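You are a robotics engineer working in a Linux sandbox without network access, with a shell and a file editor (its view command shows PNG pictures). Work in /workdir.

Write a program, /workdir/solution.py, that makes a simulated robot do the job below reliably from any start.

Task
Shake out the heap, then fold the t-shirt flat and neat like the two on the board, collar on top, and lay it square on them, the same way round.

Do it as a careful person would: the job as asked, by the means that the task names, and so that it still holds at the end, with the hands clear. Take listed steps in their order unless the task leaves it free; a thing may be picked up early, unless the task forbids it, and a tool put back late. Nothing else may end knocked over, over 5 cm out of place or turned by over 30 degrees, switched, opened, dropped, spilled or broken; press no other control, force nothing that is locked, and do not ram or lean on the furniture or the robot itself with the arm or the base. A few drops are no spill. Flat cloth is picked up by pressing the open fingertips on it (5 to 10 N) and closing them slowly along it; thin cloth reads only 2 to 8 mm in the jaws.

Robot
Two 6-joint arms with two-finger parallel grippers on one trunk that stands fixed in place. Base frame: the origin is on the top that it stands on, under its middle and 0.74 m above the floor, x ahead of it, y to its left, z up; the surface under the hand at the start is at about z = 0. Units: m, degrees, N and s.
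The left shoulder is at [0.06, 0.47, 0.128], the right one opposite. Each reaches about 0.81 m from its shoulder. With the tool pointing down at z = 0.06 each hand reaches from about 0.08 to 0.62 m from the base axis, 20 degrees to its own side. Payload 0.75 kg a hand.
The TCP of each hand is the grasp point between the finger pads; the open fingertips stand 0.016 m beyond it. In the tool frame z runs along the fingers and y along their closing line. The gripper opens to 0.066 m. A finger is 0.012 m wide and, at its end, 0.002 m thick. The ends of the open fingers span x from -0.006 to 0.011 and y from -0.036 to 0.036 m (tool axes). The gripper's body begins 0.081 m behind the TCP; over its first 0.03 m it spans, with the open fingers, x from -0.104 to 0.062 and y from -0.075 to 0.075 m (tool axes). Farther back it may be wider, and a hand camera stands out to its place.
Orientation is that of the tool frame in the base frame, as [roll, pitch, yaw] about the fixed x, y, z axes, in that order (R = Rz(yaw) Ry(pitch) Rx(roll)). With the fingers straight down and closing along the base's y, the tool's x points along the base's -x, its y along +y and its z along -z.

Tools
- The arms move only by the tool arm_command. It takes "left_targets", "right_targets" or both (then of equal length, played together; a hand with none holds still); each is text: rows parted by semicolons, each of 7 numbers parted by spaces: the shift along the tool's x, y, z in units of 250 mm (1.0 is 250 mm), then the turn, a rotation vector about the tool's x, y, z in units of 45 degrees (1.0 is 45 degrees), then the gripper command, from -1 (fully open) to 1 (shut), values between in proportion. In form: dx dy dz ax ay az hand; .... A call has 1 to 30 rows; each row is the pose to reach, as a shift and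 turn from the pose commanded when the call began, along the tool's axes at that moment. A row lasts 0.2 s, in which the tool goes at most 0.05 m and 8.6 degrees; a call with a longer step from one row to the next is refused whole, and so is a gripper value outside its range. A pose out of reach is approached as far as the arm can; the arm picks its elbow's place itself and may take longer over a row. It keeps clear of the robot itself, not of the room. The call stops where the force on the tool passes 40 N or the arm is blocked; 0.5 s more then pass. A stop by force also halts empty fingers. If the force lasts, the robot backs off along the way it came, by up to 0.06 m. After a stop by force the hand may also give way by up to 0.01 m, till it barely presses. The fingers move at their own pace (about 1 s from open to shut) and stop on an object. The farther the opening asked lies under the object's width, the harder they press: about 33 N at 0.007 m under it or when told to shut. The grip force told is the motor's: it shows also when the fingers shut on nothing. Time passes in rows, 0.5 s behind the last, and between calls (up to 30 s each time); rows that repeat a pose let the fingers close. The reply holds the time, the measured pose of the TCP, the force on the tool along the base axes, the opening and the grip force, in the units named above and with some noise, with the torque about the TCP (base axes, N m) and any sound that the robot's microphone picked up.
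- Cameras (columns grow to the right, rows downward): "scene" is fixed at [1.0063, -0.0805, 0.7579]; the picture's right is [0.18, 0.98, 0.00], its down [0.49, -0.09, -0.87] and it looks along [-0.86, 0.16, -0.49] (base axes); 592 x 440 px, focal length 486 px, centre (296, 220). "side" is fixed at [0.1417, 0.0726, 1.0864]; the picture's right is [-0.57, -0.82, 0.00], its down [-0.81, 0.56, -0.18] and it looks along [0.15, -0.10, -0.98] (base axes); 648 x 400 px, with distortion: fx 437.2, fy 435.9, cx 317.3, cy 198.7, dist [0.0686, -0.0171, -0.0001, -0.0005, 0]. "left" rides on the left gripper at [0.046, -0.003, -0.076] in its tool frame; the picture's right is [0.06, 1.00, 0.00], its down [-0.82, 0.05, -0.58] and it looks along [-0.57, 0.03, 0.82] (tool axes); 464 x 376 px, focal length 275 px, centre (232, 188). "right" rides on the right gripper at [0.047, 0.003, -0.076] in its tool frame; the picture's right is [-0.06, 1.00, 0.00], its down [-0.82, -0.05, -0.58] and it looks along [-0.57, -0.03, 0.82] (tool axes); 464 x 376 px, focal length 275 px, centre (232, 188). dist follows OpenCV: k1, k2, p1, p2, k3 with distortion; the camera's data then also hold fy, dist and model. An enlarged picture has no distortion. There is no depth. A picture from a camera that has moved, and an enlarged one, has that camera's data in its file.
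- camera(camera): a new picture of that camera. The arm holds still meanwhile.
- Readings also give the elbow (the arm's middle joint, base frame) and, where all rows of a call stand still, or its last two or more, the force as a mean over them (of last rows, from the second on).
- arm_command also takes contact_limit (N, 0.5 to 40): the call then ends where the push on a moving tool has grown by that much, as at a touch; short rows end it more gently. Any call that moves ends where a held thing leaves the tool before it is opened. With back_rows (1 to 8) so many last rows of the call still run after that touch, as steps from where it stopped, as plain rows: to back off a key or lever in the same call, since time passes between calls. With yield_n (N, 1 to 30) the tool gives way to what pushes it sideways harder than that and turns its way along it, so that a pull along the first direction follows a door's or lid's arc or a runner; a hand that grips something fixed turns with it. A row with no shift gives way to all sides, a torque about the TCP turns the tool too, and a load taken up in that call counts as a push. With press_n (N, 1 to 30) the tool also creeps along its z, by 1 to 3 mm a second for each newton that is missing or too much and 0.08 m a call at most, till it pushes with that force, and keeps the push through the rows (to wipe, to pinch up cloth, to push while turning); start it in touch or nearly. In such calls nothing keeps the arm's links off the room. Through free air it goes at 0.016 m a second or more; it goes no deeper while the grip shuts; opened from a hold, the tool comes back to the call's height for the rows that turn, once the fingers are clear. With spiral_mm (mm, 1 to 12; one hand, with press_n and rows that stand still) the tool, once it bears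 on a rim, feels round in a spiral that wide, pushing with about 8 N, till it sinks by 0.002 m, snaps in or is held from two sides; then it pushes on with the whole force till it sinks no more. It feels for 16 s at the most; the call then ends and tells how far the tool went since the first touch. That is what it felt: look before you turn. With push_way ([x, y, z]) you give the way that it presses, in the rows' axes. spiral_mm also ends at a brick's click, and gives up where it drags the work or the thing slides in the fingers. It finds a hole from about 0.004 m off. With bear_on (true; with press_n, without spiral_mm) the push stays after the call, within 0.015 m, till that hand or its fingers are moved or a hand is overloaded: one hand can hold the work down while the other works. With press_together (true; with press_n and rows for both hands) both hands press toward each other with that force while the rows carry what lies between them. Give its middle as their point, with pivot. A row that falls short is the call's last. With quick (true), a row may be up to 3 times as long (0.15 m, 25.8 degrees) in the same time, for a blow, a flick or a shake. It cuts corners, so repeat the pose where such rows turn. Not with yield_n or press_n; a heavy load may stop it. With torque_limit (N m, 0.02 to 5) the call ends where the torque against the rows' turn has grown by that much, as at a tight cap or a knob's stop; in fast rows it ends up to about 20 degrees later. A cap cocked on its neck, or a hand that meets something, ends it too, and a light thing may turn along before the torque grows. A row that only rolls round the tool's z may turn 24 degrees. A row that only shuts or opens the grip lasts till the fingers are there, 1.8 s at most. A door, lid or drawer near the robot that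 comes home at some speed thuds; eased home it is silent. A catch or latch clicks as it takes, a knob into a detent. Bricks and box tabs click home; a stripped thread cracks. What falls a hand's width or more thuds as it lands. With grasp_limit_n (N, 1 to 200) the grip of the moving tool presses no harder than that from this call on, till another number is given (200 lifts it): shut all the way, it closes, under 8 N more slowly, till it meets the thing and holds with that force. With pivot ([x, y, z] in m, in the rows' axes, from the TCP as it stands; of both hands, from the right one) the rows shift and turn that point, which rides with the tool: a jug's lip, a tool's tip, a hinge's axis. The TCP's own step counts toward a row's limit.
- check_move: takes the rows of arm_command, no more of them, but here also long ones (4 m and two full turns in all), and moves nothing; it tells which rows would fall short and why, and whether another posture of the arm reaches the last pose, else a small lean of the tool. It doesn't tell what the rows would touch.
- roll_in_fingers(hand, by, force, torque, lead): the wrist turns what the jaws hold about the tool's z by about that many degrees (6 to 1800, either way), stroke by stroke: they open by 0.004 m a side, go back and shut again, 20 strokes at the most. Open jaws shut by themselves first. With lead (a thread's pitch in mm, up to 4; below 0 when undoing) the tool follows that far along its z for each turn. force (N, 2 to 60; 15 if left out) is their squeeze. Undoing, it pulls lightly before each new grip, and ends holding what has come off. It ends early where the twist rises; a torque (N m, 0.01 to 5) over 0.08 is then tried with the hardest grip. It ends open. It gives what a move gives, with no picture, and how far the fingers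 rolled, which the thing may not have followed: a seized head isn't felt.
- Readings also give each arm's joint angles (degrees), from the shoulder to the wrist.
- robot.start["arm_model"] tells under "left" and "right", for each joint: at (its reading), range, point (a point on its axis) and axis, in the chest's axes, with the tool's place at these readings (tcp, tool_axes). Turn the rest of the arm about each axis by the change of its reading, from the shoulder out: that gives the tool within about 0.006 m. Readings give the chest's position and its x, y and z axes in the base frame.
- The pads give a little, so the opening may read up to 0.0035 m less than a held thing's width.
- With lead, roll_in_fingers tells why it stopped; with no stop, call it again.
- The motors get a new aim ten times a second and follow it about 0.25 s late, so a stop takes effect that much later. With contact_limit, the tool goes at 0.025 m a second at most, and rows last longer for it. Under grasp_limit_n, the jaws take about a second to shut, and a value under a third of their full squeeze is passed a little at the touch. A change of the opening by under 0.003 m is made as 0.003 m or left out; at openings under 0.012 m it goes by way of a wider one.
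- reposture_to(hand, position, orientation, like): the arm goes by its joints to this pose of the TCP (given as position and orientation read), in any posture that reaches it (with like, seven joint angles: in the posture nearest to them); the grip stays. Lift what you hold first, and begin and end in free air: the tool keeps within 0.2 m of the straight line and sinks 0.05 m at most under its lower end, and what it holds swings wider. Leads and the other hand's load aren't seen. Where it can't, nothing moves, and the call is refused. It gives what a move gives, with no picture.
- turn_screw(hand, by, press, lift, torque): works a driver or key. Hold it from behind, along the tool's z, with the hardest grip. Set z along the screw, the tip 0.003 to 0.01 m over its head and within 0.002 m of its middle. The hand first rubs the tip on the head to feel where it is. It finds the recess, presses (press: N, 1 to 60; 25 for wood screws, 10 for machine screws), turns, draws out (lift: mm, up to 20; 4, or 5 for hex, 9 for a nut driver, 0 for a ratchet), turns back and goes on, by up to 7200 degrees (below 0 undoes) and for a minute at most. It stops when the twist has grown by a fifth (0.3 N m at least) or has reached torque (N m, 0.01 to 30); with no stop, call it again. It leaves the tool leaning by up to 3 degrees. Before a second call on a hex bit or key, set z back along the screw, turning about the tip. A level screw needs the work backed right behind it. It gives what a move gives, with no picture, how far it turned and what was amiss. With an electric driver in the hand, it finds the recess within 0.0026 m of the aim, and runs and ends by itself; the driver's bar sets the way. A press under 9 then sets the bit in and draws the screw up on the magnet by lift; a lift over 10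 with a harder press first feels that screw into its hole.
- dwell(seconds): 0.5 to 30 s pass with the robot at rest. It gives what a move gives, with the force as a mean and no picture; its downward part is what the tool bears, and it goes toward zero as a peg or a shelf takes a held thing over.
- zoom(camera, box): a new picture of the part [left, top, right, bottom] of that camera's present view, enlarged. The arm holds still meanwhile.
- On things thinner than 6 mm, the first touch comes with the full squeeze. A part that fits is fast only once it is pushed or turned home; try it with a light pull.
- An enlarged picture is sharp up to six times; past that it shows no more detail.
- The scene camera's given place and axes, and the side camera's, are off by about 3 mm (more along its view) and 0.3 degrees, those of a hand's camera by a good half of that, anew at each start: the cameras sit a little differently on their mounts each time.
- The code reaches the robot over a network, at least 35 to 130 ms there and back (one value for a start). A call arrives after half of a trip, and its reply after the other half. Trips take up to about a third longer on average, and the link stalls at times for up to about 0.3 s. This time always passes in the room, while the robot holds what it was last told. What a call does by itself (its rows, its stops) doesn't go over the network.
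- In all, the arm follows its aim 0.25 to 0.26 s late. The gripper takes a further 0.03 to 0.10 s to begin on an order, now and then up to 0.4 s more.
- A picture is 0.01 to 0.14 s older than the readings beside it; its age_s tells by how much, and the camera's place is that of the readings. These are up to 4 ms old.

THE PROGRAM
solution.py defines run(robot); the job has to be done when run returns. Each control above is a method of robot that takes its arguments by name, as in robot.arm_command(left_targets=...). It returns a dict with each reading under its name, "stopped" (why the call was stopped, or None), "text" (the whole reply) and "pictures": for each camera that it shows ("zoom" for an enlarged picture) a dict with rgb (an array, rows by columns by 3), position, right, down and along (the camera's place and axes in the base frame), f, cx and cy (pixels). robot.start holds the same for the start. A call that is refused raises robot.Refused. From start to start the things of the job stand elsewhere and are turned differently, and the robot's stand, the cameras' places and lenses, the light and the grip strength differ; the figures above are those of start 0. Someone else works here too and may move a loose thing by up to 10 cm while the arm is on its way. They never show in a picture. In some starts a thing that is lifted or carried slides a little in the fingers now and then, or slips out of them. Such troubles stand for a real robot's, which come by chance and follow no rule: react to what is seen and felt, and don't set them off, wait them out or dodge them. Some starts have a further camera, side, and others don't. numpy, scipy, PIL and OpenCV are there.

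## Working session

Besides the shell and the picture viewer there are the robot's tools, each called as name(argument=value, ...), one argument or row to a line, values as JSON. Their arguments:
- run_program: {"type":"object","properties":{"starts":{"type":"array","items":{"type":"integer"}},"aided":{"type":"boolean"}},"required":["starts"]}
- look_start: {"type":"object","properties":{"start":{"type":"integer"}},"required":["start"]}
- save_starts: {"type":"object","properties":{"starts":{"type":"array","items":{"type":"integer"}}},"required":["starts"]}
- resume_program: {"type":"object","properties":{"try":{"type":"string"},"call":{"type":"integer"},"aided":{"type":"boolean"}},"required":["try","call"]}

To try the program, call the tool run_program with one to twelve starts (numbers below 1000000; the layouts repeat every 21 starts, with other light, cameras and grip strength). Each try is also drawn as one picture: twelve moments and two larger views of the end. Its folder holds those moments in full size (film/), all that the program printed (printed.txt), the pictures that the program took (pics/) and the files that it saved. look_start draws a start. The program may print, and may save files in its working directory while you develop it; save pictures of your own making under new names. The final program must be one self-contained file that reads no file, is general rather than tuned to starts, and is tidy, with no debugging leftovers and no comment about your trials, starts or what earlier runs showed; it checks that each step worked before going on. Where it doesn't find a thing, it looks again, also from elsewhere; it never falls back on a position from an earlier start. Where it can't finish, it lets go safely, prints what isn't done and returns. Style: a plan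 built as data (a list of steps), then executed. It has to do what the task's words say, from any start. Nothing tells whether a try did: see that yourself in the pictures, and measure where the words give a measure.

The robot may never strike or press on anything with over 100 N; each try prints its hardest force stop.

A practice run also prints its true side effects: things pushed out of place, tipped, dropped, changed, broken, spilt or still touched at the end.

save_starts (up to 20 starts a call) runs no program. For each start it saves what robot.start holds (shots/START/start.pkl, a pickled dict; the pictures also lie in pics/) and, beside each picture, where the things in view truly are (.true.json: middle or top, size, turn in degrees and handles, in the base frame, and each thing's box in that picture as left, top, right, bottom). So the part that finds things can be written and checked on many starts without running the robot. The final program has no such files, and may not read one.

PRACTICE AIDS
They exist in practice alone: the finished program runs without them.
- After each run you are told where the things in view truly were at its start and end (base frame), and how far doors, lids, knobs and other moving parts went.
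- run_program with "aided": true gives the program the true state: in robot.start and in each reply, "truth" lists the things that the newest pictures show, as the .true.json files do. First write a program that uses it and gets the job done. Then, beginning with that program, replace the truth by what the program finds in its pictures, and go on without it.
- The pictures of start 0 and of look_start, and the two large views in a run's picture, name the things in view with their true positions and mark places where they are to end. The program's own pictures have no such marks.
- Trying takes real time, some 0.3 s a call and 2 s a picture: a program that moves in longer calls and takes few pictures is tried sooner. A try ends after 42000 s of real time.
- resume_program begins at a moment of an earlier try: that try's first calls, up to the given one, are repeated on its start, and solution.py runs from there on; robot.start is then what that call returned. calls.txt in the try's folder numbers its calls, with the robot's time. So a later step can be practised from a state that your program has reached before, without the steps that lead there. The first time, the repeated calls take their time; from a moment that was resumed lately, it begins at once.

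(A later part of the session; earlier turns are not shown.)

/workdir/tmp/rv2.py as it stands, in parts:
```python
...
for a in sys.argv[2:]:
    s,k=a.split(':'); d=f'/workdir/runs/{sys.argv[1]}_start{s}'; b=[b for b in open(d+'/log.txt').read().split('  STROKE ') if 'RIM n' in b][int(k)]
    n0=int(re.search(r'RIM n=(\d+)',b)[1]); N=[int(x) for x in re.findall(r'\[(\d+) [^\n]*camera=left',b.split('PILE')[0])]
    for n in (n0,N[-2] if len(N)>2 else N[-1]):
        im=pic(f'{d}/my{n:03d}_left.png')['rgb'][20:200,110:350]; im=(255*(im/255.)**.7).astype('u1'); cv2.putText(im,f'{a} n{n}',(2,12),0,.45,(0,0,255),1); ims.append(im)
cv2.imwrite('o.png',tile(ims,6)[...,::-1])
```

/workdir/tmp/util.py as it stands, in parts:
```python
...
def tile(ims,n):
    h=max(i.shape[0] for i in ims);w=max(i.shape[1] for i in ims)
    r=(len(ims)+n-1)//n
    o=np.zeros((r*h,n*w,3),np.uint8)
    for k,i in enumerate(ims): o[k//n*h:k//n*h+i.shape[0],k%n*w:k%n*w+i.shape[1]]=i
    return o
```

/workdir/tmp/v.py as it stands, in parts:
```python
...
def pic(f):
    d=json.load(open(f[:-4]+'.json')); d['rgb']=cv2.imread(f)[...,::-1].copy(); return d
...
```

```bash
cd /workdir/tmp; cat > rv3.py <<'E'
"""rv3.py RUN lane:n,n,n ..: hand pictures"""
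from res import *
ims=[]
for a in sys.argv[2:]:
    s,ns=a.split(':'); d=f'/workdir/runs/{sys.argv[1]}_start{s}'
    for n in map(int,ns.split(',')):
        im=pic(f'{d}/my{n:03d}_left.png')['rgb'][20:220,90:370]; im=(255*(im/255.)**.7).astype('u1'); im=cv2.resize(im,None,fx=1.4,fy=1.4); cv2.putText(im,f'{s} n{n}',(2,12),0,.45,(0,0,255),1); ims.append(im)
cv2.imwrite('o.png',tile(ims,3)[...,::-1])
E
python rv3.py 021 20:15,19,24 4:20,23,27 0:14,18,23; awk '/^\[1[4-9] /,/^\[2[4] /' ../runs/021_start20/log.txt | grep -E "^\[|aim|l p=" | sed 's/ w=[0-9]* cpu=[0-9.]*//; s/ op=.*//' | cut -c1-130 | head -32
```

```text
[14 t=14.1] arm_command bring/hitch_on/play left_targets=4 quick=True
     l p=[-0.1591, 0.3116, 0.0625] o=[179.6, 23.6, 17.2] F=[0.5, -0.3, 2.3]
     l aim=[-0.172, 0.313, 0.057] [24.0, 7.0, 16.0] got=[-0.165, 0.31, 0.048] [23.0, 7.0, 17.0]
[15 t=14.1] camera hitch_on/rim_place/sight camera=left
[16 t=17.0] arm_command hitch_on/press/play left_targets=8
     l p=[-0.2127, 0.2948, 0.0294] o=[179.9, -2.3, 16.2] F=[6.6, 2.9, 4.6]
     l aim=[-0.227, 0.295, 0.022] [-0.0, 0.0, 16.0] got=[-0.212, 0.295, 0.013] [-2.0, -1.0, 17.0]
[17 t=18.8] arm_command hitch_on/press/play left_targets=6 press_n=9 push_way=[-0.0, 0.0, 1.0]
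     l p=[-0.216, 0.2931, 0.026] o=[179.7, -1.7, 16.4] F=[5.7, 2.4, 10.9]
     l aim=[-0.227, 0.295, 0.022] [-0.0, 0.0, 16.0] got=[-0.216, 0.293, 0.01] [-2.0, -1.0, 16.0]
[18 t=20.7] arm_command hitch_on/press/play left_targets=6 press_n=9 push_way=[-0.0297, -0.0052, 0.9995]
     l p=[-0.2161, 0.293, 0.026] o=[179.7, -1.7, 16.4] F=[5.0, 3.2, 10.0]
     l aim=[-0.216, 0.293, 0.01] [-2.0, -1.0, 16.0] got=[-0.216, 0.293, 0.01] [-2.0, -1.0, 16.0]
[19 t=20.7] camera hitch_on/rim_place/sight camera=left
[20 t=22.1] arm_command bring/hitch_on/play left_targets=1
     l p=[-0.2135, 0.2951, 0.0429] o=[-179.9, -2.9, 16.5] F=[1.0, 0.8, -3.3]
     l aim=[-0.216, 0.293, 0.039] [-2.0, -1.0, 16.0] got=[-0.213, 0.295, 0.027] [-3.0, -1.0, 16.0]
[21 t=23.5] arm_command hitch_on/press/play left_targets=4
     l p=[-0.2353, 0.2962, 0.031] o=[-179.8, 24.2, 12.3] F=[-3.1, -1.5, 1.3]
     l aim=[-0.238, 0.292, 0.022] [24.0, 7.0, 16.0] got=[-0.242, 0.295, 0.016] [23.0, 7.0, 16.0]
[22 t=25.3] arm_command hitch_on/press/play left_targets=6 press_n=9 push_way=[0.4226, 0.0, 0.9063]
     l p=[-0.2394, 0.2931, 0.031] o=[179.5, 26.0, 12.2] F=[-1.6, 0.6, 6.9]
     l aim=[-0.238, 0.292, 0.022] [24.0, 7.0, 16.0] got=[-0.246, 0.291, 0.017] [25.0, 7.0, 16.0]
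[23 t=27.2] arm_command hitch_on/press/play left_targets=6 press_n=9 push_way=[0.4384, -0.0078, 0.8988]
     l p=[-0.2394, 0.2931, 0.031] o=[179.4, 26.1, 12.1] F=[-0.7, 0.2, 6.5]
     l aim=[-0.246, 0.291, 0.017] [25.0, 7.0, 16.0] got=[-0.246, 0.291, 0.017] [25.0, 7.0, 16.0]
[24 t=27.2] camera hitch_on/rim_place/sight camera=left
```

View /workdir/tmp/o.png

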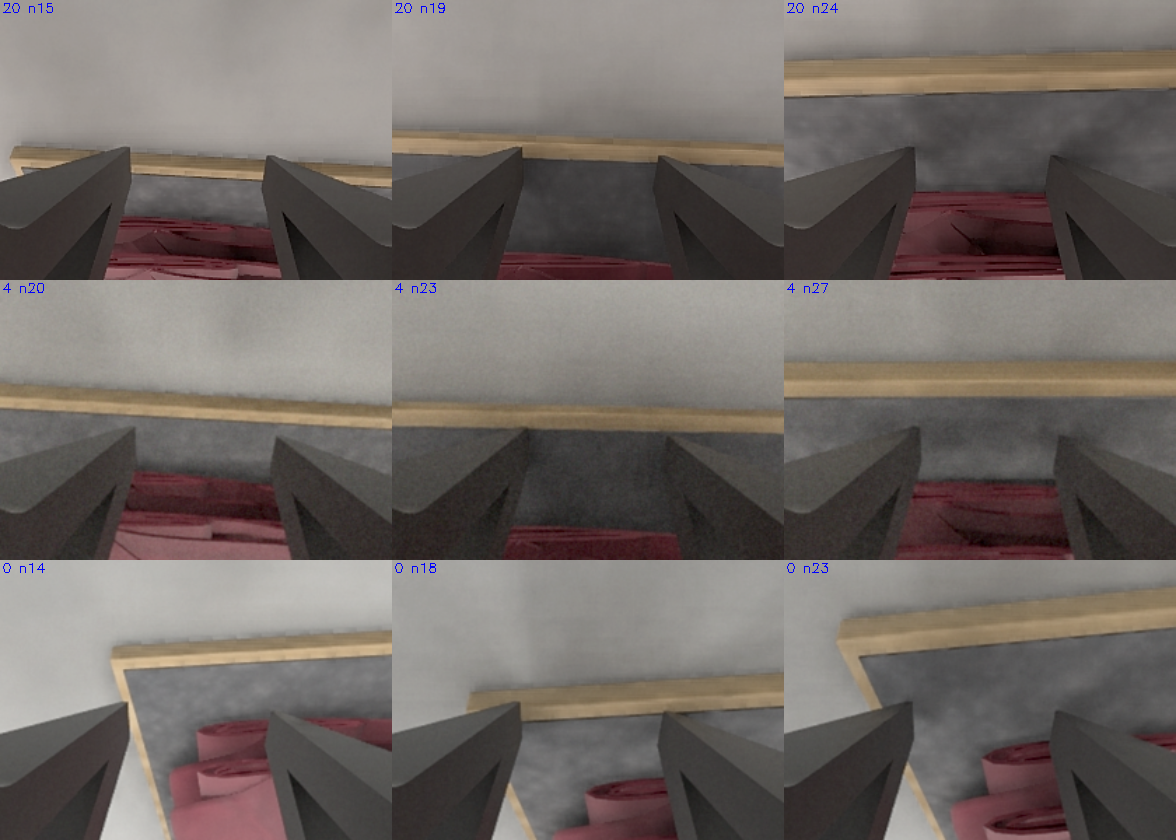

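```bash
cd /workdir; cat src/g_job.py
```

```text
HANG, STRETCH, LEAN_BACK = 0.28, 0.006, 18  # how high and how taut the shirt hangs from its middle, and how the fingers lean
DRAW = (0.31, 0.26), (0.24, 0.235), (0.05, 0.05), (0, 0.025)  # the way down from there, as t and height: the hem trails before it settles
# The way of the hands over the pile, as s and height: down and across, then back over the first layer.
FORTH = (0.08, 0.365), (-0.1075, 0.2)
BACK = (-0.05, 0.125), (0, 0.06), (0.0825, 0.022)
PATS = (0.08, -0.085), (-0.08, -0.085), (-0.08, 0), (-0.08, 0.07), (0.08, 0.07), (0.08, 0)
LAYS, BLIND_LAYS = 16, 8  # the shirt is shaken out afresh after so many lays, or so many in a row that do not open it


def cheapest_of(plans, complaint='there is no way to take hold of the shirt'):
    """Of the plans that can be made, the one that costs least. Each is a planner with its arguments, and tells its cost first."""
    made = []
    for planner, *arguments in plans:
        with contextlib.suppress(Trouble):
            made.append(planner(*arguments))
    require(made, complaint)
    return min(made, key=lambda plan: plan[0])[1:]


class Job:
    """The steps of the job. Each checks its result and raises Trouble if it falls short."""

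    def __init__(self, robot):
        self.arms = Arms(robot)
        self.eyes = Eyes(robot, self.arms)
        self.hands = Hands(self.arms, self.eyes)
        self.board = Board(self.arms, self.eyes, self.hands)
        self.missed, self.laid = [], []

    def look(self, height=0.005):
        self.hands.park()
        self.view = self.eyes.look(height)
        return self.view

    def survey(self):
        self.hands.park()
        self.eyes.survey()
        self.sites = Sites(self.eyes)
        self.runway, self.berth, self.pocket = self.sites.runway(), self.sites.berth(), self.sites.pocket()

    def pinch(self, poses):
        """Pinch, and remember where that fails."""
        try:
            self.hands.pinch(poses, self.view)
        except Miss:
            self.missed += [p[:2] for hand, p in poses.items() if not self.arms.holds(hand)]
            raise

    def misses_at(self, *places):
        return sum(distance(missed, place) < 0.012 or 0.5 * (distance(missed, place) < 0.03) for missed in self.missed for place in places)

    def repeats(self, *kinds):
        """How many lays in a row were lately of these kinds."""
        return len(list(itertools.takewhile(kinds.__contains__, reversed(self.laid))))

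    def hangs(self):
        return any(self.arms.aim[hand][Z] > 0.12 for hand in self.hands.holding())

    def pick_up(self):
        """Take the shirt with one hand: by a corner, or else anywhere on the free table."""
        def plan(hand, tip):
            place = tip.grip + 0.015 * np.asarray(tip.inward)
            poses, cost = self.hands.pinches({hand: (place, tip.inward)})
            return cost / 10 - tip.boldness + self.misses_at(place) + distance(place, SHOULDER[hand][:2]), poses

        view = self.look()
        depth = np.minimum(view.depth, view.room)
        require(depth.max() > 0.008, 'the shirt is not on the table')
        corners = [*tips(view), Tip(GRID.reshape(-1, 2)[depth.argmax()], (1, 0))]
        self.pinch(*cheapest_of(itertools.product([plan], HANDS, corners)))

    def trail(self, hand):
        """Shake the shirt in one hand and trail it along the table."""
        self.hands.park([other(hand)])
        lane = self.sites.lane(hand)
        self.hands.hoist({hand: raised(lane.place((0, TRAIL - 0.1)), TRAIL + 0.13)})
        self.hands.carry([stop({hand: raised(lane.place((0, TRAIL)), TRAIL + 0.03)}, 0.4), stop({hand: raised(lane.origin, 0.07)}, 0.3)])
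        self.view, self.unseen, self.laid = self.eyes.look(), None, []

    def shake_out(self):
        """Shake the shirt out. If it had to be picked up, do so again by the corner that hung lowest."""
        if self.hangs():
            return self.trail(self.hands.holding()[0])
        self.pick_up()
        holder, = self.hands.holding()
        self.trail(holder)
        with contextlib.suppress(Miss):
            self.pinch(cheapest_of(self.corner_plans([holder]))[0])
            self.trail(other(holder))

    def lay(self, kind, landing, width, drop, tail=1, expected=None):
        """Hang the shirt from both hands, that far apart, shake it, and draw it onto the table. It hangs that far down,
        must not touch too soon, and trails from the landing along t or, with a tail of -1, against it."""
        def aloft(height):
            shifts = itertools.product(np.arange(-0.1, 0.11, 0.02), np.arange(0, 0.3, 0.01), (0, -12, -24))
            for aside, short, turn in sorted(shifts, key=lambda shift: np.abs(shift) @ (1.5, 1, 0.002)):
                frame = Frame(landing.place((aside, tail * (0.44 - short))), landing.angle + turn)
                there = abreast(frame, width, 0, height)
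                reached = all(distance(p, SHOULDER[hand]) < 0.765 and distance(p[:2], SHOULDER[hand][:2]) > 0.23 for hand, p in there.items())
                ahead = frame.local((0, 0))[1] < -0.035
                if reached and ahead and lookup(self.eyes.sweep, frame.place(lattice(0.15, 0.01, 0.05))).min() > -0.025:
                    return there, 0.44 - short
            raise Trouble('there is no room to hang the shirt')

        landing = landing or self.sites.landing(width)
        self.unseen, self.expected, self.missed = landing.local(GRID)[..., 1] * tail < 0.02, expected, []
        self.laid.append(kind)
        self.hands.hoist(aloft(max(drop + 0.04, 0.47))[0])
        start, travel = aloft(drop + 0.02)
        above = abreast(landing, width, 0, max(drop - 1.05 * travel, 0.06))
        ends = abreast(landing, width, 0, 0.03 if tail > 0 else 0.055)
        self.hands.carry([stop(start, 0.3, line_turn(self.arms.aim, start)), stop(above, 0.25, line_turn(start, above)), stop(ends, 0.2)])

    def hold(self, places, ways, ends, leeway=90):
        """The pinches for the hands that are given a way of closing, and their cost. Both go on from their places to their ends."""
        require(all(lookup(self.eyes.room, places[hand]) > 0.005 for hand in ways), 'those places are not on the free table')
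        turn = line_turn(places, ends)
        require(abs(turn) < 125, 'the arms would cross')
        targets = {hand: (places[hand], way) for hand, way in ways.items()}
        return self.hands.pinches(targets, ends, turn, leeway, kept=[hand for hand in HANDS if hand not in ways])

    def by_corners(self, *corners):
        """Plan to lay the shirt out from a corner for each hand; a hand that is given none keeps its hold. The hem is best:
        two of its corners, or one with the nearer of the two that are held. Else corners far apart are good."""
        taken = {hand: tip for hand, tip in zip(HANDS, corners) if tip}
        places = {hand: taken[hand].grip if hand in taken else self.arms.aim[hand][:2] for hand in HANDS}
        apart = min(distance(*places.values()), 0.52)
        require(taken and apart > 0.15, 'the corners are too close')
        if len(taken) == 1:
            (free, tip), = taken.items()
            hem = tip.is_hem and self.arms.holds(free) and apart < min(distance(self.arms.aim[free][:2], tip.grip), 0.37)
        else:
            hem = span_hem(self.view, *corners)
        width = HEM_HOLD if hem else min(round(apart + 0.05, 2), 0.43)
        poses, cost = self.hold(places, {hand: tip.inward for hand, tip in taken.items()}, abreast(self.runway, width, 0, 0))
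        cost = cost / 20 - np.mean([tip.boldness + 0.3 * tip.is_square - self.misses_at(tip.grip) for tip in taken.values()])
        if hem:
            expected = Frame(self.runway.place((0, -SIDE_GRIPS[0, 1])), self.runway.angle)
            return cost - 1.5 - len(taken) / 2 + self.repeats('hem'), poses, ('hem', self.runway, width, 0.46, 1, expected)
        cost += 0.5 * any(tip.is_hem for tip in taken.values()) * (len(self.hands.holding()) == 2)
        return cost - 2 * apart + 0.3 * len(taken), poses, ('blind', None, width, 0.39 if apart > 0.42 else 0.49)

    def corner_plans(self, holding):
        corners = [tip for tip in tips(self.view) if all(distance(tip.grip, self.arms.aim[hand][:2]) > 0.1 for hand in holding)][:6]
        pairs = [pair for pair in itertools.permutations(corners, 2) if not holding or len(holding) == 2 and span_hem(self.view, *pair)]
        pairs += [(None, tip) if hand == 'left' else (tip, None) for hand in holding for tip in corners]
        return [(self.by_corners, *pair) for pair in pairs]

    def by_side(self, side, inboard):
        """Plan to lay the open shirt in the berth from one of its sides, so that it ends face up. The sleeve on that side
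        falls over the front. Drawn away from the mast, that is the left one, which does no harm."""
        tail, width = side if self.shirt.face_up else -side, SIDE_HOLD + 0.25 * inboard
        landing = Frame(self.berth.place((0.14 * tail, SIDE_GRIPS[:, 1].mean())), self.berth.angle + 90)
        places = dict(zip(HANDS, self.shirt.side_grips(side, inboard)))
        poses, cost = self.hold(places, dict.fromkeys(HANDS, self.shirt.axes[0]), abreast(landing, width, 0, 0))
        cost = cost / 20 + 5 * inboard + self.misses_at(*places.values())
        kind, drop, worth = ('left', 0.33, 4.5) if tail < 0 else ('right', 0.38, 3.9)
        return cost - worth + self.repeats('left', 'right'), poses, (kind, landing, width, drop, tail, self.berth)

    def by_middle(self):
        """The line of the cross fold, the pinches at its ends and the slack between them, if the shirt lies face up and
        flat enough. The more often it has been laid, the less is asked."""
        def plan(*insets):
            places = {hand: fold.place((s, 0)) for hand, s in zip(HANDS, (far + insets[0], near - insets[1]))}
            poses, cost = self.hold(places, dict.fromkeys(HANDS, fold.axes[1]), abreast(self.pocket, 2 * SIDE, 0, 0), 0)
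            return cost + 40 * sum(insets) + 2 * self.misses_at(*places.values()), fold, poses, np.clip(2 * SIDE - near + far, 0, 0.02)

        shirt, grace = self.shirt, 0.005 * min(len(self.laid) - self.laid.count('blind'), 4)
        require(shirt and area(self.view.marks) > 0.7 * PRINT_AREA and not self.repeats('right'), 'the shirt does not lie open and face up')
        name = lettering(shirt.marks, shirt.angle)
        foot = np.percentile(name.local(shirt.marks)[:, 1], 2)
        require(abs(wrap(name.angle - shirt.angle)) < 13 and abs(foot + PRINT_HEIGHT) < 0.011, 'the front of the shirt is wrinkled')
        fold = Frame(name.place((0, foot - FOOT + CROSS_FOLD)), name.angle)
        hem, top = borders(self.view, fold, 1, (-0.08, 0.08)) + CROSS_FOLD
        far, near = np.median(borders(self.view, fold, 0, -np.arange(0.01, 0.07, 0.01)), 1).clip(-SIDE - 0.01, SIDE + 0.01)
        require(hem.max() < HEM + 0.055 + grace and top.min() > COLLAR - 0.05 - grace and near - far > 0.32 - grace, 'the shirt does not lie flat')
        return cheapest_of(itertools.product([plan], *[(0.022, 0.036, 0.05)] * 2))

    def find_shirt(self):
        """Look at the shirt. If it lies open, with its collar away from the left arm, let go of it for a clear view."""
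        self.hands.park([hand for hand in HANDS if not self.arms.holds(hand)])
        self.view, self.shirt = self.eyes.look(), None
        if self.unseen is not None:
            fits = (Shirt(self.view, near, self.unseen) for near in dict.fromkeys((self.expected, None)))
            self.shirt = next((fit for fit in fits if fit.is_open() and abs(wrap(fit.angle + 30)) < 85), None)
        if self.shirt and self.hands.holding():
            self.hands.park()
            self.find_shirt()

    def next_lay(self):
        """The best pinches for another lay, and how to lay the shirt from them."""
        sides = list(itertools.product([self.by_side], (-1, 1), (0, 0.04, 0.08))) if self.shirt else []
        return cheapest_of(sides + self.corner_plans(self.hands.holding()))

    def spread(self):
        """Lay the shirt out by ever better grips, till it lies face up and can be taken by its middle."""
        ropes = 0
        for count in itertools.count():
            require(not self.hangs(), 'the shirt hangs from a hand')
            self.find_shirt()
            with contextlib.suppress(Trouble):
                return self.by_middle()
            ropes = ropes + 1 if area(self.view.cloth) < 0.05 and self.unseen is not None else 0
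            require(ropes < 2, 'the shirt is twisted')
            poses, how = self.next_lay()
            require(count < LAYS and (how[0] != 'blind' or self.repeats('blind') < BLIND_LAYS), 'the shirt does not come to lie flat')
            with contextlib.suppress(Miss, Slip):
                self.pinch(poses)
                self.lay(*how)

    def fold_across(self):
        """Hang the shirt from its middle and draw it down with the hem half underneath."""
        def across(frame, t, z):
            return abreast(Frame(frame.place((grips.mean(), 0)), frame.angle), np.ptp(grips) + slack + STRETCH, t, z)

        self.hands.park()
        self.find_shirt()
        fold, poses, slack = self.by_middle()
        self.pinch(poses)
        grips, back = fold.local([poses[hand][:2] for hand in HANDS])[:, 0], LEAN_BACK * self.pocket.axes[1]
        self.hands.carry([stop(across(fold, 0, HANG), 0.2), stop(across(self.pocket, DRAW[0][0], HANG), 0.2, wrap(self.pocket.angle - fold.angle))])
        self.hands.carry([stop(across(self.pocket, t, z), 0.15, point=back) for t, z in DRAW], exact=True)

    def measure_piece(self):
        """Find the doubled shirt: its length, and its frame, which begins at the fold and runs through the print."""
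        view, lines = self.look(0.008), np.arange(-0.05, 0.111, 0.01)
        require(area(view.marks) > 0.75 * PRINT_AREA, 'the front of the shirt does not show')
        name = lettering(GRID[view.marks], self.pocket.angle)
        skew = np.degrees(np.polyfit(lines, borders(view, name, 1, lines)[0], 1)[0])
        frame = Frame(name.origin, name.angle + skew / 2)
        fold, top = borders(view, frame, 1, (-0.055, 0.055)).mean(1)
        self.piece, self.length = Frame(frame.place((0, fold)), frame.angle), top - fold
        require(abs(self.length - FOLDED[1]) < 0.022 and abs(skew) < 10, 'the shirt is not doubled square')
        require(borders(view, self.piece, 0, FOLD_GRIPS)[1].min() > SIDE_FOLD + 0.025, 'the side of the shirt is not spread')

    def fetch(self):
        """Bring the board to where both hands reach it."""
        self.board.find()
        self.board.home = self.board.home or self.eyes.pile
        edge = outline(self.view.cloth)[::10]
        self.board.bring(BAY, 0.018, 8, edge[distance(edge, BAY.origin) < 0.22])

    def fold_sides(self):
        """Hang the doubled shirt from the line of its right fold, lay it to and fro on the pile, and pat its edges down."""
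        def over(s, z):
            return lengthwise(pile, s, FOLD_GRIPS - self.length / 2 + (-STRETCH / 4, STRETCH / 4), PILE_TOP + z)

        def plan(*signs):
            places = lengthwise(piece, SIDE_FOLD, FOLD_GRIPS, 0)
            poses, cost = self.hands.pinches({hand: (places[hand], sign * piece.axes[0]) for hand, sign in zip(HANDS, signs)}, leeway=45, flips=[0])
            return cost + self.hands.route(lift + forth + back, poses)[1], poses

        self.measure_piece()
        pile, piece = self.eyes.pile, self.piece
        lift = [stop(lengthwise(piece, 0.07, FOLD_GRIPS, 0.2), 0.25), stop(lengthwise(piece, 0.05, FOLD_GRIPS, 0.46), 0.25),
                stop(over(0.08, 0.42), 0.2, wrap(pile.angle - piece.angle))]
        forth, back = ([stop(over(s, z), 0.15) for s, z in way] for way in (FORTH, BACK))
        self.pinch(*cheapest_of(itertools.product([plan], (1, -1), (1, -1))))
        self.board.top = PILE_TOP + THICKNESS
        self.hands.carry(lift)
        self.hands.carry(forth, exact=True)
        self.hands.carry(back, exact=True)
        self.hands.park(['right'])
        self.board.pat(PATS)

    def inspect(self):
        """See from above that the shirt lies smooth and square on the pile."""
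        shown, offset, turn, jutting = self.board.judge()
        require(jutting < 0.04, 'cloth juts out of the pile')
        require(shown > 0.75 * PRINT_AREA and abs(offset).max() < 0.027 and abs(turn) < 14, 'the shirt does not lie square')

    def put_back(self):
        if self.board.home:
            self.board.bring(self.board.home, 0.028, 16)

    def put_down(self):
        """Let the shirt down onto the free table."""
        hand, spot = self.hands.holding()[0], self.pocket.place((0.06, 0.1))
        self.hands.park([other(hand)])
        self.hands.hoist({hand: raised(spot, 0.55)})
        self.hands.carry([stop({hand: raised(spot, 0.1)}, 0.4)])

    def make_room(self):
        """After a mishap at the pile, get the shirt off it and the board back to its place."""
        if self.board.top > PILE_TOP:
            with contextlib.suppress(Trouble):
                if not self.hands.holding():
                    self.pick_up()
            if not self.hands.holding():
                pile = self.eyes.pile
                self.hands.park()
                self.hands.pinch(self.hands.pinches({'left': (pile.origin, pile.axes[0])}, surface=PILE_TOP + 0.006)[0], None)
            self.put_down()
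            self.board.top = PILE_TOP
        if self.board.home:
            self.board.track(self.eyes.pile)
            self.put_back()

    def withdraw(self):
        """Leave things safe, however far the job has got."""
        for action in [self.put_down] * self.hangs() + [self.hands.park, self.put_back, self.hands.park]:
            with contextlib.suppress(Trouble):
                action()


# The steps: what each does, how, and the step to go back to if it goes wrong. After a mere miss a step is begun again.
PLAN = [('look the table over', Job.survey, Job.survey),
        ('make room', Job.make_room, Job.make_room),
        ('shake out the heap', Job.shake_out, Job.shake_out),
        ('spread the shirt', Job.spread, Job.shake_out),
        ('fold the shirt across', Job.fold_across, Job.spread),
        ('check the cross fold', Job.measure_piece, Job.shake_out),
        ('fetch the board', Job.fetch, Job.fetch),
        ('fold the sides under on the pile', Job.fold_sides, Job.make_room),
        ('check the shirt on the pile', Job.inspect, Job.make_room),
        ('put the board back', Job.put_back, Job.put_back)]
SETBACKS, PATIENCE = 20, 650  # after so many setbacks or seconds, nothing is begun again


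def run(robot):
    job, steps, index, setbacks = Job(robot), [step for _, step, _ in PLAN], 0, 0
    while index < len(PLAN):
        name, step, fallback = PLAN[index]
        try:
            step(job)
            index += 1
        except Trouble as trouble:
            print(f'Could not {name}: {trouble}.')
            setbacks += 1
            if setbacks > SETBACKS or job.arms.reading['time_s'] > PATIENCE:
                break
            if not isinstance(trouble, Miss):
                index = steps.index(fallback)
    job.withdraw()
    print('Not done: ' + ', '.join(name for name, *_ in PLAN[index:]) + '.' if index < len(PLAN) else 'Done.')
```

```bash
cd /workdir; cat src/e_hands.py
```

```text
TRAIL, RUN_UP = 0.48, 0.27  # it takes that far to trail the shirt, and to lay the doubled shirt down
PARK = {'left': pose((0.31, 0.52, 0.28), opening=JAWS), 'right': pose((0.27, -0.48, 0.28), opening=JAWS)}


def stop(places, speed=0.25, turn=0, point=(0, 0)):
    """A place for each hand on a route. The jaws turn by turn, and the fingers point that many degrees aside."""
    return dict(places=places, speed=speed, turn=turn, point=np.asarray(point))


def line_turn(before, after):
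    """How far the line between the hands turns."""
    return wrap(bearing(np.subtract(after['left'][:2], after['right'][:2])) - bearing(np.subtract(before['left'][:2], before['right'][:2])))


def abreast(frame, width, t, z):
    """Places for the two hands side by side in a frame, each at its own t and z if two are given."""
    return dict(zip(HANDS, raised(frame.place(np.column_stack([(-width / 2, width / 2), np.broadcast_to(t, 2)])), z)))


def lengthwise(frame, s, ts, z):
    """Places for the two hands one behind the other in a frame, each at its own t."""
    return {hand: raised(frame.place((s, t)), z) for hand, t in zip(HANDS, ts)}


def standing(hand, place, ways, leans, opening):
    """Poses at a place for jaws that close along each of the ways, with the fingers pointing that many degrees to its left."""
    closing = raised(heading(ways), 0)
    fingers = Rotation.from_rotvec(closing * np.asarray(leans)[:, None], degrees=True).apply((0, 0, -1))
    return poses_from(hand, place, np.stack([np.cross(closing, fingers), closing, fingers], -1), opening)


class Hands:
    """Pinches, carries and lets go of cloth, in poses that keep clear of the robot and the room."""

    def __init__(self, arms, eyes):
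        self.arms, self.eyes = arms, eyes

    def holding(self):
        return [hand for hand in HANDS if self.arms.holds(hand)]

    def check(self, hands):
        if not all(self.arms.holds(hand) for hand in hands):
            raise Slip('the cloth slipped out')

    def cheapest(self, options):
        """Of each hand's poses with their costs, the cheapest with room to spare, and the cost."""
        short = {}
        for hand, (poses, costs) in options.items():
            gap = clearance(hand, poses, self.arms.room)
            costs = costs + 60 * np.maximum(0.025 - gap, 0) + 1000 * (gap < 0)
            best = np.argsort(costs)[:24]
            short[hand] = poses[best], costs[best]
        picks = np.array(list(itertools.product(*(range(len(costs)) for _, costs in short.values()))))
        poses = {hand: short[hand][0][picks[:, i]] for i, hand in enumerate(short)}
        total = sum(short[hand][1][picks[:, i]] for i, hand in enumerate(short))
        if len(short) == 2:
            gap = gap_between(poses)
            total = total + 60 * np.maximum(0.04 - gap, 0) + 1000 * (gap < 0.012)
        if total.min() >= 1000:
            raise Trouble('there is no room for the hands')
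        return {hand: poses[hand][total.argmin()] for hand in poses}, total.min()

    def pinches(self, targets, ends=None, turn=0, leeway=90, surface=0.0, kept=(), flips=(0, 180)):
        """Poses that pinch at each hand's (place, way of closing) and can go on, turning, to its end; and their cost."""
        options = {hand: (self.arms.aim[hand][None], np.zeros(1)) for hand in kept}
        for hand, (place, way) in targets.items():
            twist, lean, flip = np.array(list(itertools.product(range(-leeway, leeway + 1, 15), range(-45, 46, 9), flips))).T
            poses = standing(hand, raised(place[:2], surface + 0.004), bearing(way) + twist + flip, lean, PINCH)
            later = poses[:, ROLL] - turn + (wrap(azimuth(hand, ends[hand]) - azimuth(hand, place)) if ends else 0)
            options[hand] = poses, abs(twist) / 35 + abs(lean) / 25 + (poses[:, ROLL] / 130) ** 2 + (later / 130) ** 4
        poses, cost = self.cheapest(options)
        return {hand: poses[hand] for hand in targets}, cost

    def pinch(self, poses, view):
        """Press the open fingertips on the cloth and shut them, once it is sure that the cloth still lies as in the view."""
        high, low = ({hand: changed(p, z=p[Z] + height) for hand, p in poses.items()} for height in (0.15, 0.035))
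        self.arms.move(*self.release(poses), leg(high, 0.7, swing=True), leg(low, 0.4))
        if view and not self.holding() and self.eyes.has_moved(view):
            raise Miss('the shirt was moved')
        down = {hand: changed(p, xy=2 * p[:2] - self.arms.measured(hand)[:2], z=p[Z] + 0.006) for hand, p in poses.items()}
        shut = {hand: changed(p, opening=0) for hand, p in down.items()}
        with contextlib.suppress(Trouble):
            self.arms.move(leg(down, 0.1), leg(down, 0.1, rows=4), leg(shut, 0.1), press_n=7)
        if set(poses) - set(self.holding()):
            raise Miss('a pinch caught no cloth')

    def route(self, stops, start=None):
        """Legs through the stops, and their cost. The jaws of two hands turn with the line between them."""
        last, legs, total = dict(start or self.arms.aim), [], 0
        twisted = dict.fromkeys(HANDS, 0)
        for places, speed, turn, point in (s.values() for s in stops):
            shares, twists = (0, 0.5, 1) if point.any() else (0,), (0, -20, 20, -45, 45, -80, 80, -120, 120)
            tilt, share, twist = np.array(list(itertools.product(range(-48, 121, 3), shares, twists))).T
            options, rolls = {}, {}
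            for hand, place in places.items():
                lean, forward = Frame((0, 0), azimuth(hand, place)).local(point)
                rolls[hand] = last[hand][ROLL] - twisted[hand] + wrap(azimuth(hand, place) - azimuth(hand, last[hand])) - turn
                poses = changed(np.tile(pose(place), (len(tilt), 1)), tilt=tilt, lean=lean * share, roll=rolls[hand] + twist)
                costs = abs(twist) / 30 + abs(tilt - last[hand][TILT]) / 90 + abs(lean) * (1 - share) / 35
                options[hand] = poses, costs + abs(tilt - forward - max(200 * place[Z] - 40, 0)) / 35
            poses, cost = self.cheapest(options)
            twisted.update({hand: poses[hand][ROLL] - rolls[hand] for hand in poses})
            legs.append(leg(poses, speed))
            last.update(poses)
            total += cost
        return legs, total

    def carry(self, stops, exact=False):
        """Carry the cloth through the stops. To end exactly, halt short of the last and make up for how far the arms are off."""
        legs, _ = self.route(stops)
        if exact:
            before, last = [self.arms.aim, *(stretch['poses'] for stretch in legs)][-2:]
            legs[-1] = dict(legs[-1], poses={hand: p + (before[hand] - p) * 0.03 / distance(before[hand][:3], p[:3]) for hand, p in last.items()})
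            self.arms.move(*legs)
            taut = unit(self.arms.aim['left'][:3] - self.arms.aim['right'][:3]) * (len(last) == 2)
            for hand, p in last.items():
                off = self.arms.aim[hand][:3] - self.arms.measured(hand)[:3]
                p[:3] += off - (off @ taut) * taut
            legs = [leg(last, 0.1)]
        self.arms.move(*legs)
        self.check(stops[0]['places'])

    def hoist(self, places):
        """Lift the cloth, let it hang from the places, and shake it."""
        now = {hand: self.arms.aim[hand][:3] for hand in places}
        turn = line_turn(now, places) if len(places) == 2 else 0
        clear = {hand: raised(p[:2], max(p[Z], 0.16)) for hand, p in now.items()}
        half = {hand: (clear[hand] + places[hand]) / 2 for hand in places}
        for hand, place in half.items():
            place[:2] += heading(azimuth(hand, place)) * max(0.23 - distance(place[:2], SHOULDER[hand][:2]), 0)
        legs, _ = self.route([stop(clear, 0.35), stop(half, 0.5, turn / 2), stop(places, 0.5, turn / 2)])
        up = legs[-1]['poses']
        down = {hand: changed(p, z=p[Z] - 0.12) for hand, p in up.items()}
        self.arms.move(*legs, *[leg(down, 0.7), leg(up, 0.7)] * 2)
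        self.check(places)

    def release(self, hands):
        """Legs that open the jaws and rise out of the cloth."""
        here = {hand: changed(self.arms.aim[hand], opening=max(self.arms.aim[hand][OPENING], PINCH)) for hand in hands}
        legs = [leg(here)] if any(self.arms.aim[hand][OPENING] == 0 for hand in hands) else []
        if any(p[Z] < 0.15 for p in here.values()):
            back = {hand: p - pose(0.035 * tool_axes(hand, p[None])[0, :, 2] - (0, 0, 0.005)) for hand, p in here.items()}
            legs += [leg(back, 0.2), leg({hand: changed(p, z=max(p[Z], 0.17)) for hand, p in back.items()}, 0.6)]
        return legs

    def park(self, hands=HANDS):
        """Let go and get out of the cameras' way."""
        if any(distance(self.arms.aim[hand][:3], PARK[hand][:3]) > 0.01 for hand in hands):
            self.arms.move(*self.release(hands), leg({hand: PARK[hand] for hand in hands}, 0.7, swing=True))


class Sites:
    """Finds the places on the table that leave the most room for each piece of work."""

    def __init__(self, eyes):
        self.room, self.sweep = eyes.room, eyes.sweep
        self.off_robot = 4 * np.min([distance(GRID, 0) - MAST[0][2], *(distance(GRID, foot[:2]) - 0.08 for foot in SHOULDER.values())], 0)
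        self.access = {hand: self.access_map(hand) for hand in HANDS}
        self.reach = {hand: 0.75 - distance(GRID, SHOULDER[hand][:2]) for hand in HANDS}
        self.middle = GRID.reshape(-1, 2)[np.min([self.room, *self.access.values()], 0).argmax()]

    def access_map(self, hand):
        """How deep each place lies in the part of the table where the hand can pinch."""
        places = raised(GRID[3::6, 3::6].reshape(-1, 2), 0.005)
        good = np.zeros(len(places), bool)
        for tilt, roll in ((0, 0), (0, 90), (20, 0), (40, 0)):
            good |= clearance(hand, np.hstack([places, np.tile((tilt, 0, roll, 0), (len(places), 1))]), []) > 0
        return np.minimum(2 * depth_in(np.kron(good.reshape(CELLS // 6, -1), np.ones((6, 6))) > 0), self.room - 0.015)

    def roomiest(self, needs, angles, reach):
        """The frame that best meets needs of (map, local places, least depth), and the margin that is left."""
        def rate(place):
            margins = [lookup(field, place(points)).min(1) - least for field, points, least in needs]
            return -0.01 * np.log(np.exp(np.divide(margins, -0.01).clip(-50, 50)).sum(0))

        frame, _ = best_frame(rate, self.middle, angles, reach, 0.025)
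        return best_frame(rate, frame.origin, frame.angle + np.arange(-6, 7, 3), 0.02, 0.005)

    @functools.cache
    def lane(self, hand):
        """Where one hand can trail the shirt along the table. It ends at the origin, and t runs to the tail."""
        tail = lattice(0.06, 0.09, 0.045) + (0, TRAIL - 0.02)
        return self.roomiest([(self.room, np.vstack([tail, lattice(0.05, 0.1, 0.05) + (0, 0.18)]), 0), (self.room, (0, 0), 0.03),
                              (self.access[hand], (0, 0), 0), (self.reach[hand], (0, TRAIL), 0.02),
                              (self.access[other(hand)], tail, 0)], range(-70, 1, 10) if hand == 'left' else range(40, 111, 10), 0.4)[0]

    def drawing_needs(self, width, run):
        """What it takes for both hands, that far apart, to draw the shirt that far to the origin."""
        needs = [(self.off_robot, lattice(width / 2, 0.1, 0.02) + (0, 0.1), 0), (self.sweep, lattice(0.16, 0.15, 0.05) + (0, 0.2), -0.025)]
        for hand, s in zip(HANDS, (-width / 2, width / 2)):
            needs += [(self.access[hand], (s, 0), 0), (self.room, (s, 0), 0), (self.reach[hand], (s, run), 0.02),
                      (-3 * self.reach[hand], lattice(0.01, 0.15, 0.05) + (s, 0.2), -3 * 0.58)]
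        return needs

    @functools.cache
    def landing(self, width):
        """Where both hands can draw the shirt out. They end on either side of the origin, and t runs to the tail."""
        corner = (0.24 if width < 0.33 else 0.15, 0.28)
        needs = [(self.sweep, np.add(corner, [(0, 0), (0, 0.12)]), 0.01), (self.room, (-0.154, 0.31), 0.005), (self.sweep, (0.15, 0.3), 0.05),
                 (self.access['right'], corner, 0), (self.access['left'], [corner, (-0.15, 0.28)], 0)]
        return self.roomiest(needs + self.drawing_needs(width, 0.36), range(5, 46, 10), 0.25)[0]

    def runway(self):
        """Where the shirt can be drawn out by its hem, to be taken by its middle or by its right side next."""
        hem, shoulder = SIDE_GRIPS - (0, SIDE_GRIPS[0, 1])
        needs = [(self.sweep, lattice(SIDE, 0.04, 0.04) + (0, 0.4), -0.02), (self.access['left'], [hem, (-0.145, 0.21)], 0.01),
                 (self.access['right'], shoulder, 0.01), (self.sweep, shoulder, 0.055)]
        return self.roomiest(needs + self.drawing_needs(HEM_HOLD, 0.36), range(-15, 46, 10), 0.25)[0]

    def berth(self):
        """Where the shirt can lie flat, its hem toward the left arm, so that both its sides can be pinched."""
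        body = lattice(0.16, 0.22, 0.04) + (0, MIDWAY)
        needs = [(self.off_robot, body, 0), (self.sweep, np.vstack([body, (0.25, 0.12)]), -0.015), (2 * self.room, 0.9 * body, 0.03)]
        needs += [(self.access[hand], [(s, MIDWAY), end], 0.02) for hand, s, end in zip(HANDS, (-0.14, 0.14), SIDE_GRIPS)]
        return self.roomiest(needs, range(-75, -34, 10), 0.15)[0]

    def pocket(self):
        """Where the doubled shirt can be laid, clear of the bay. The origin is the middle of its fold."""
        off_bay = depth_in(~painted(corners(BAY, BOARD)))
        piece = np.vstack([lattice(SIDE, 0.1, 0.04) + (0, 0.1), (0.26, 0.15)])
        needs = [(off_bay, piece, 0.015), (self.off_robot, piece, 0), (self.sweep, np.vstack([piece, lattice(0.12, 0.01, 0.04) + (0, RUN_UP)]), -0.01),
                 (self.room, [(-0.09, 0), (-0.09, 0.16), (-0.04, FOLDED[1])], 0), (self.reach['left'], (-0.145, RUN_UP), 0.08),
                 (-self.reach['left'], (-0.145, 0), -0.52), (self.access['right'], (0.145, 0), 0)]
        needs += [(self.access[hand], (SIDE_FOLD, t), 0.02) for hand, t in zip(HANDS, FOLD_GRIPS)]
        return self.roomiest(needs, range(-50, -9, 10), 0.25)[0]
```

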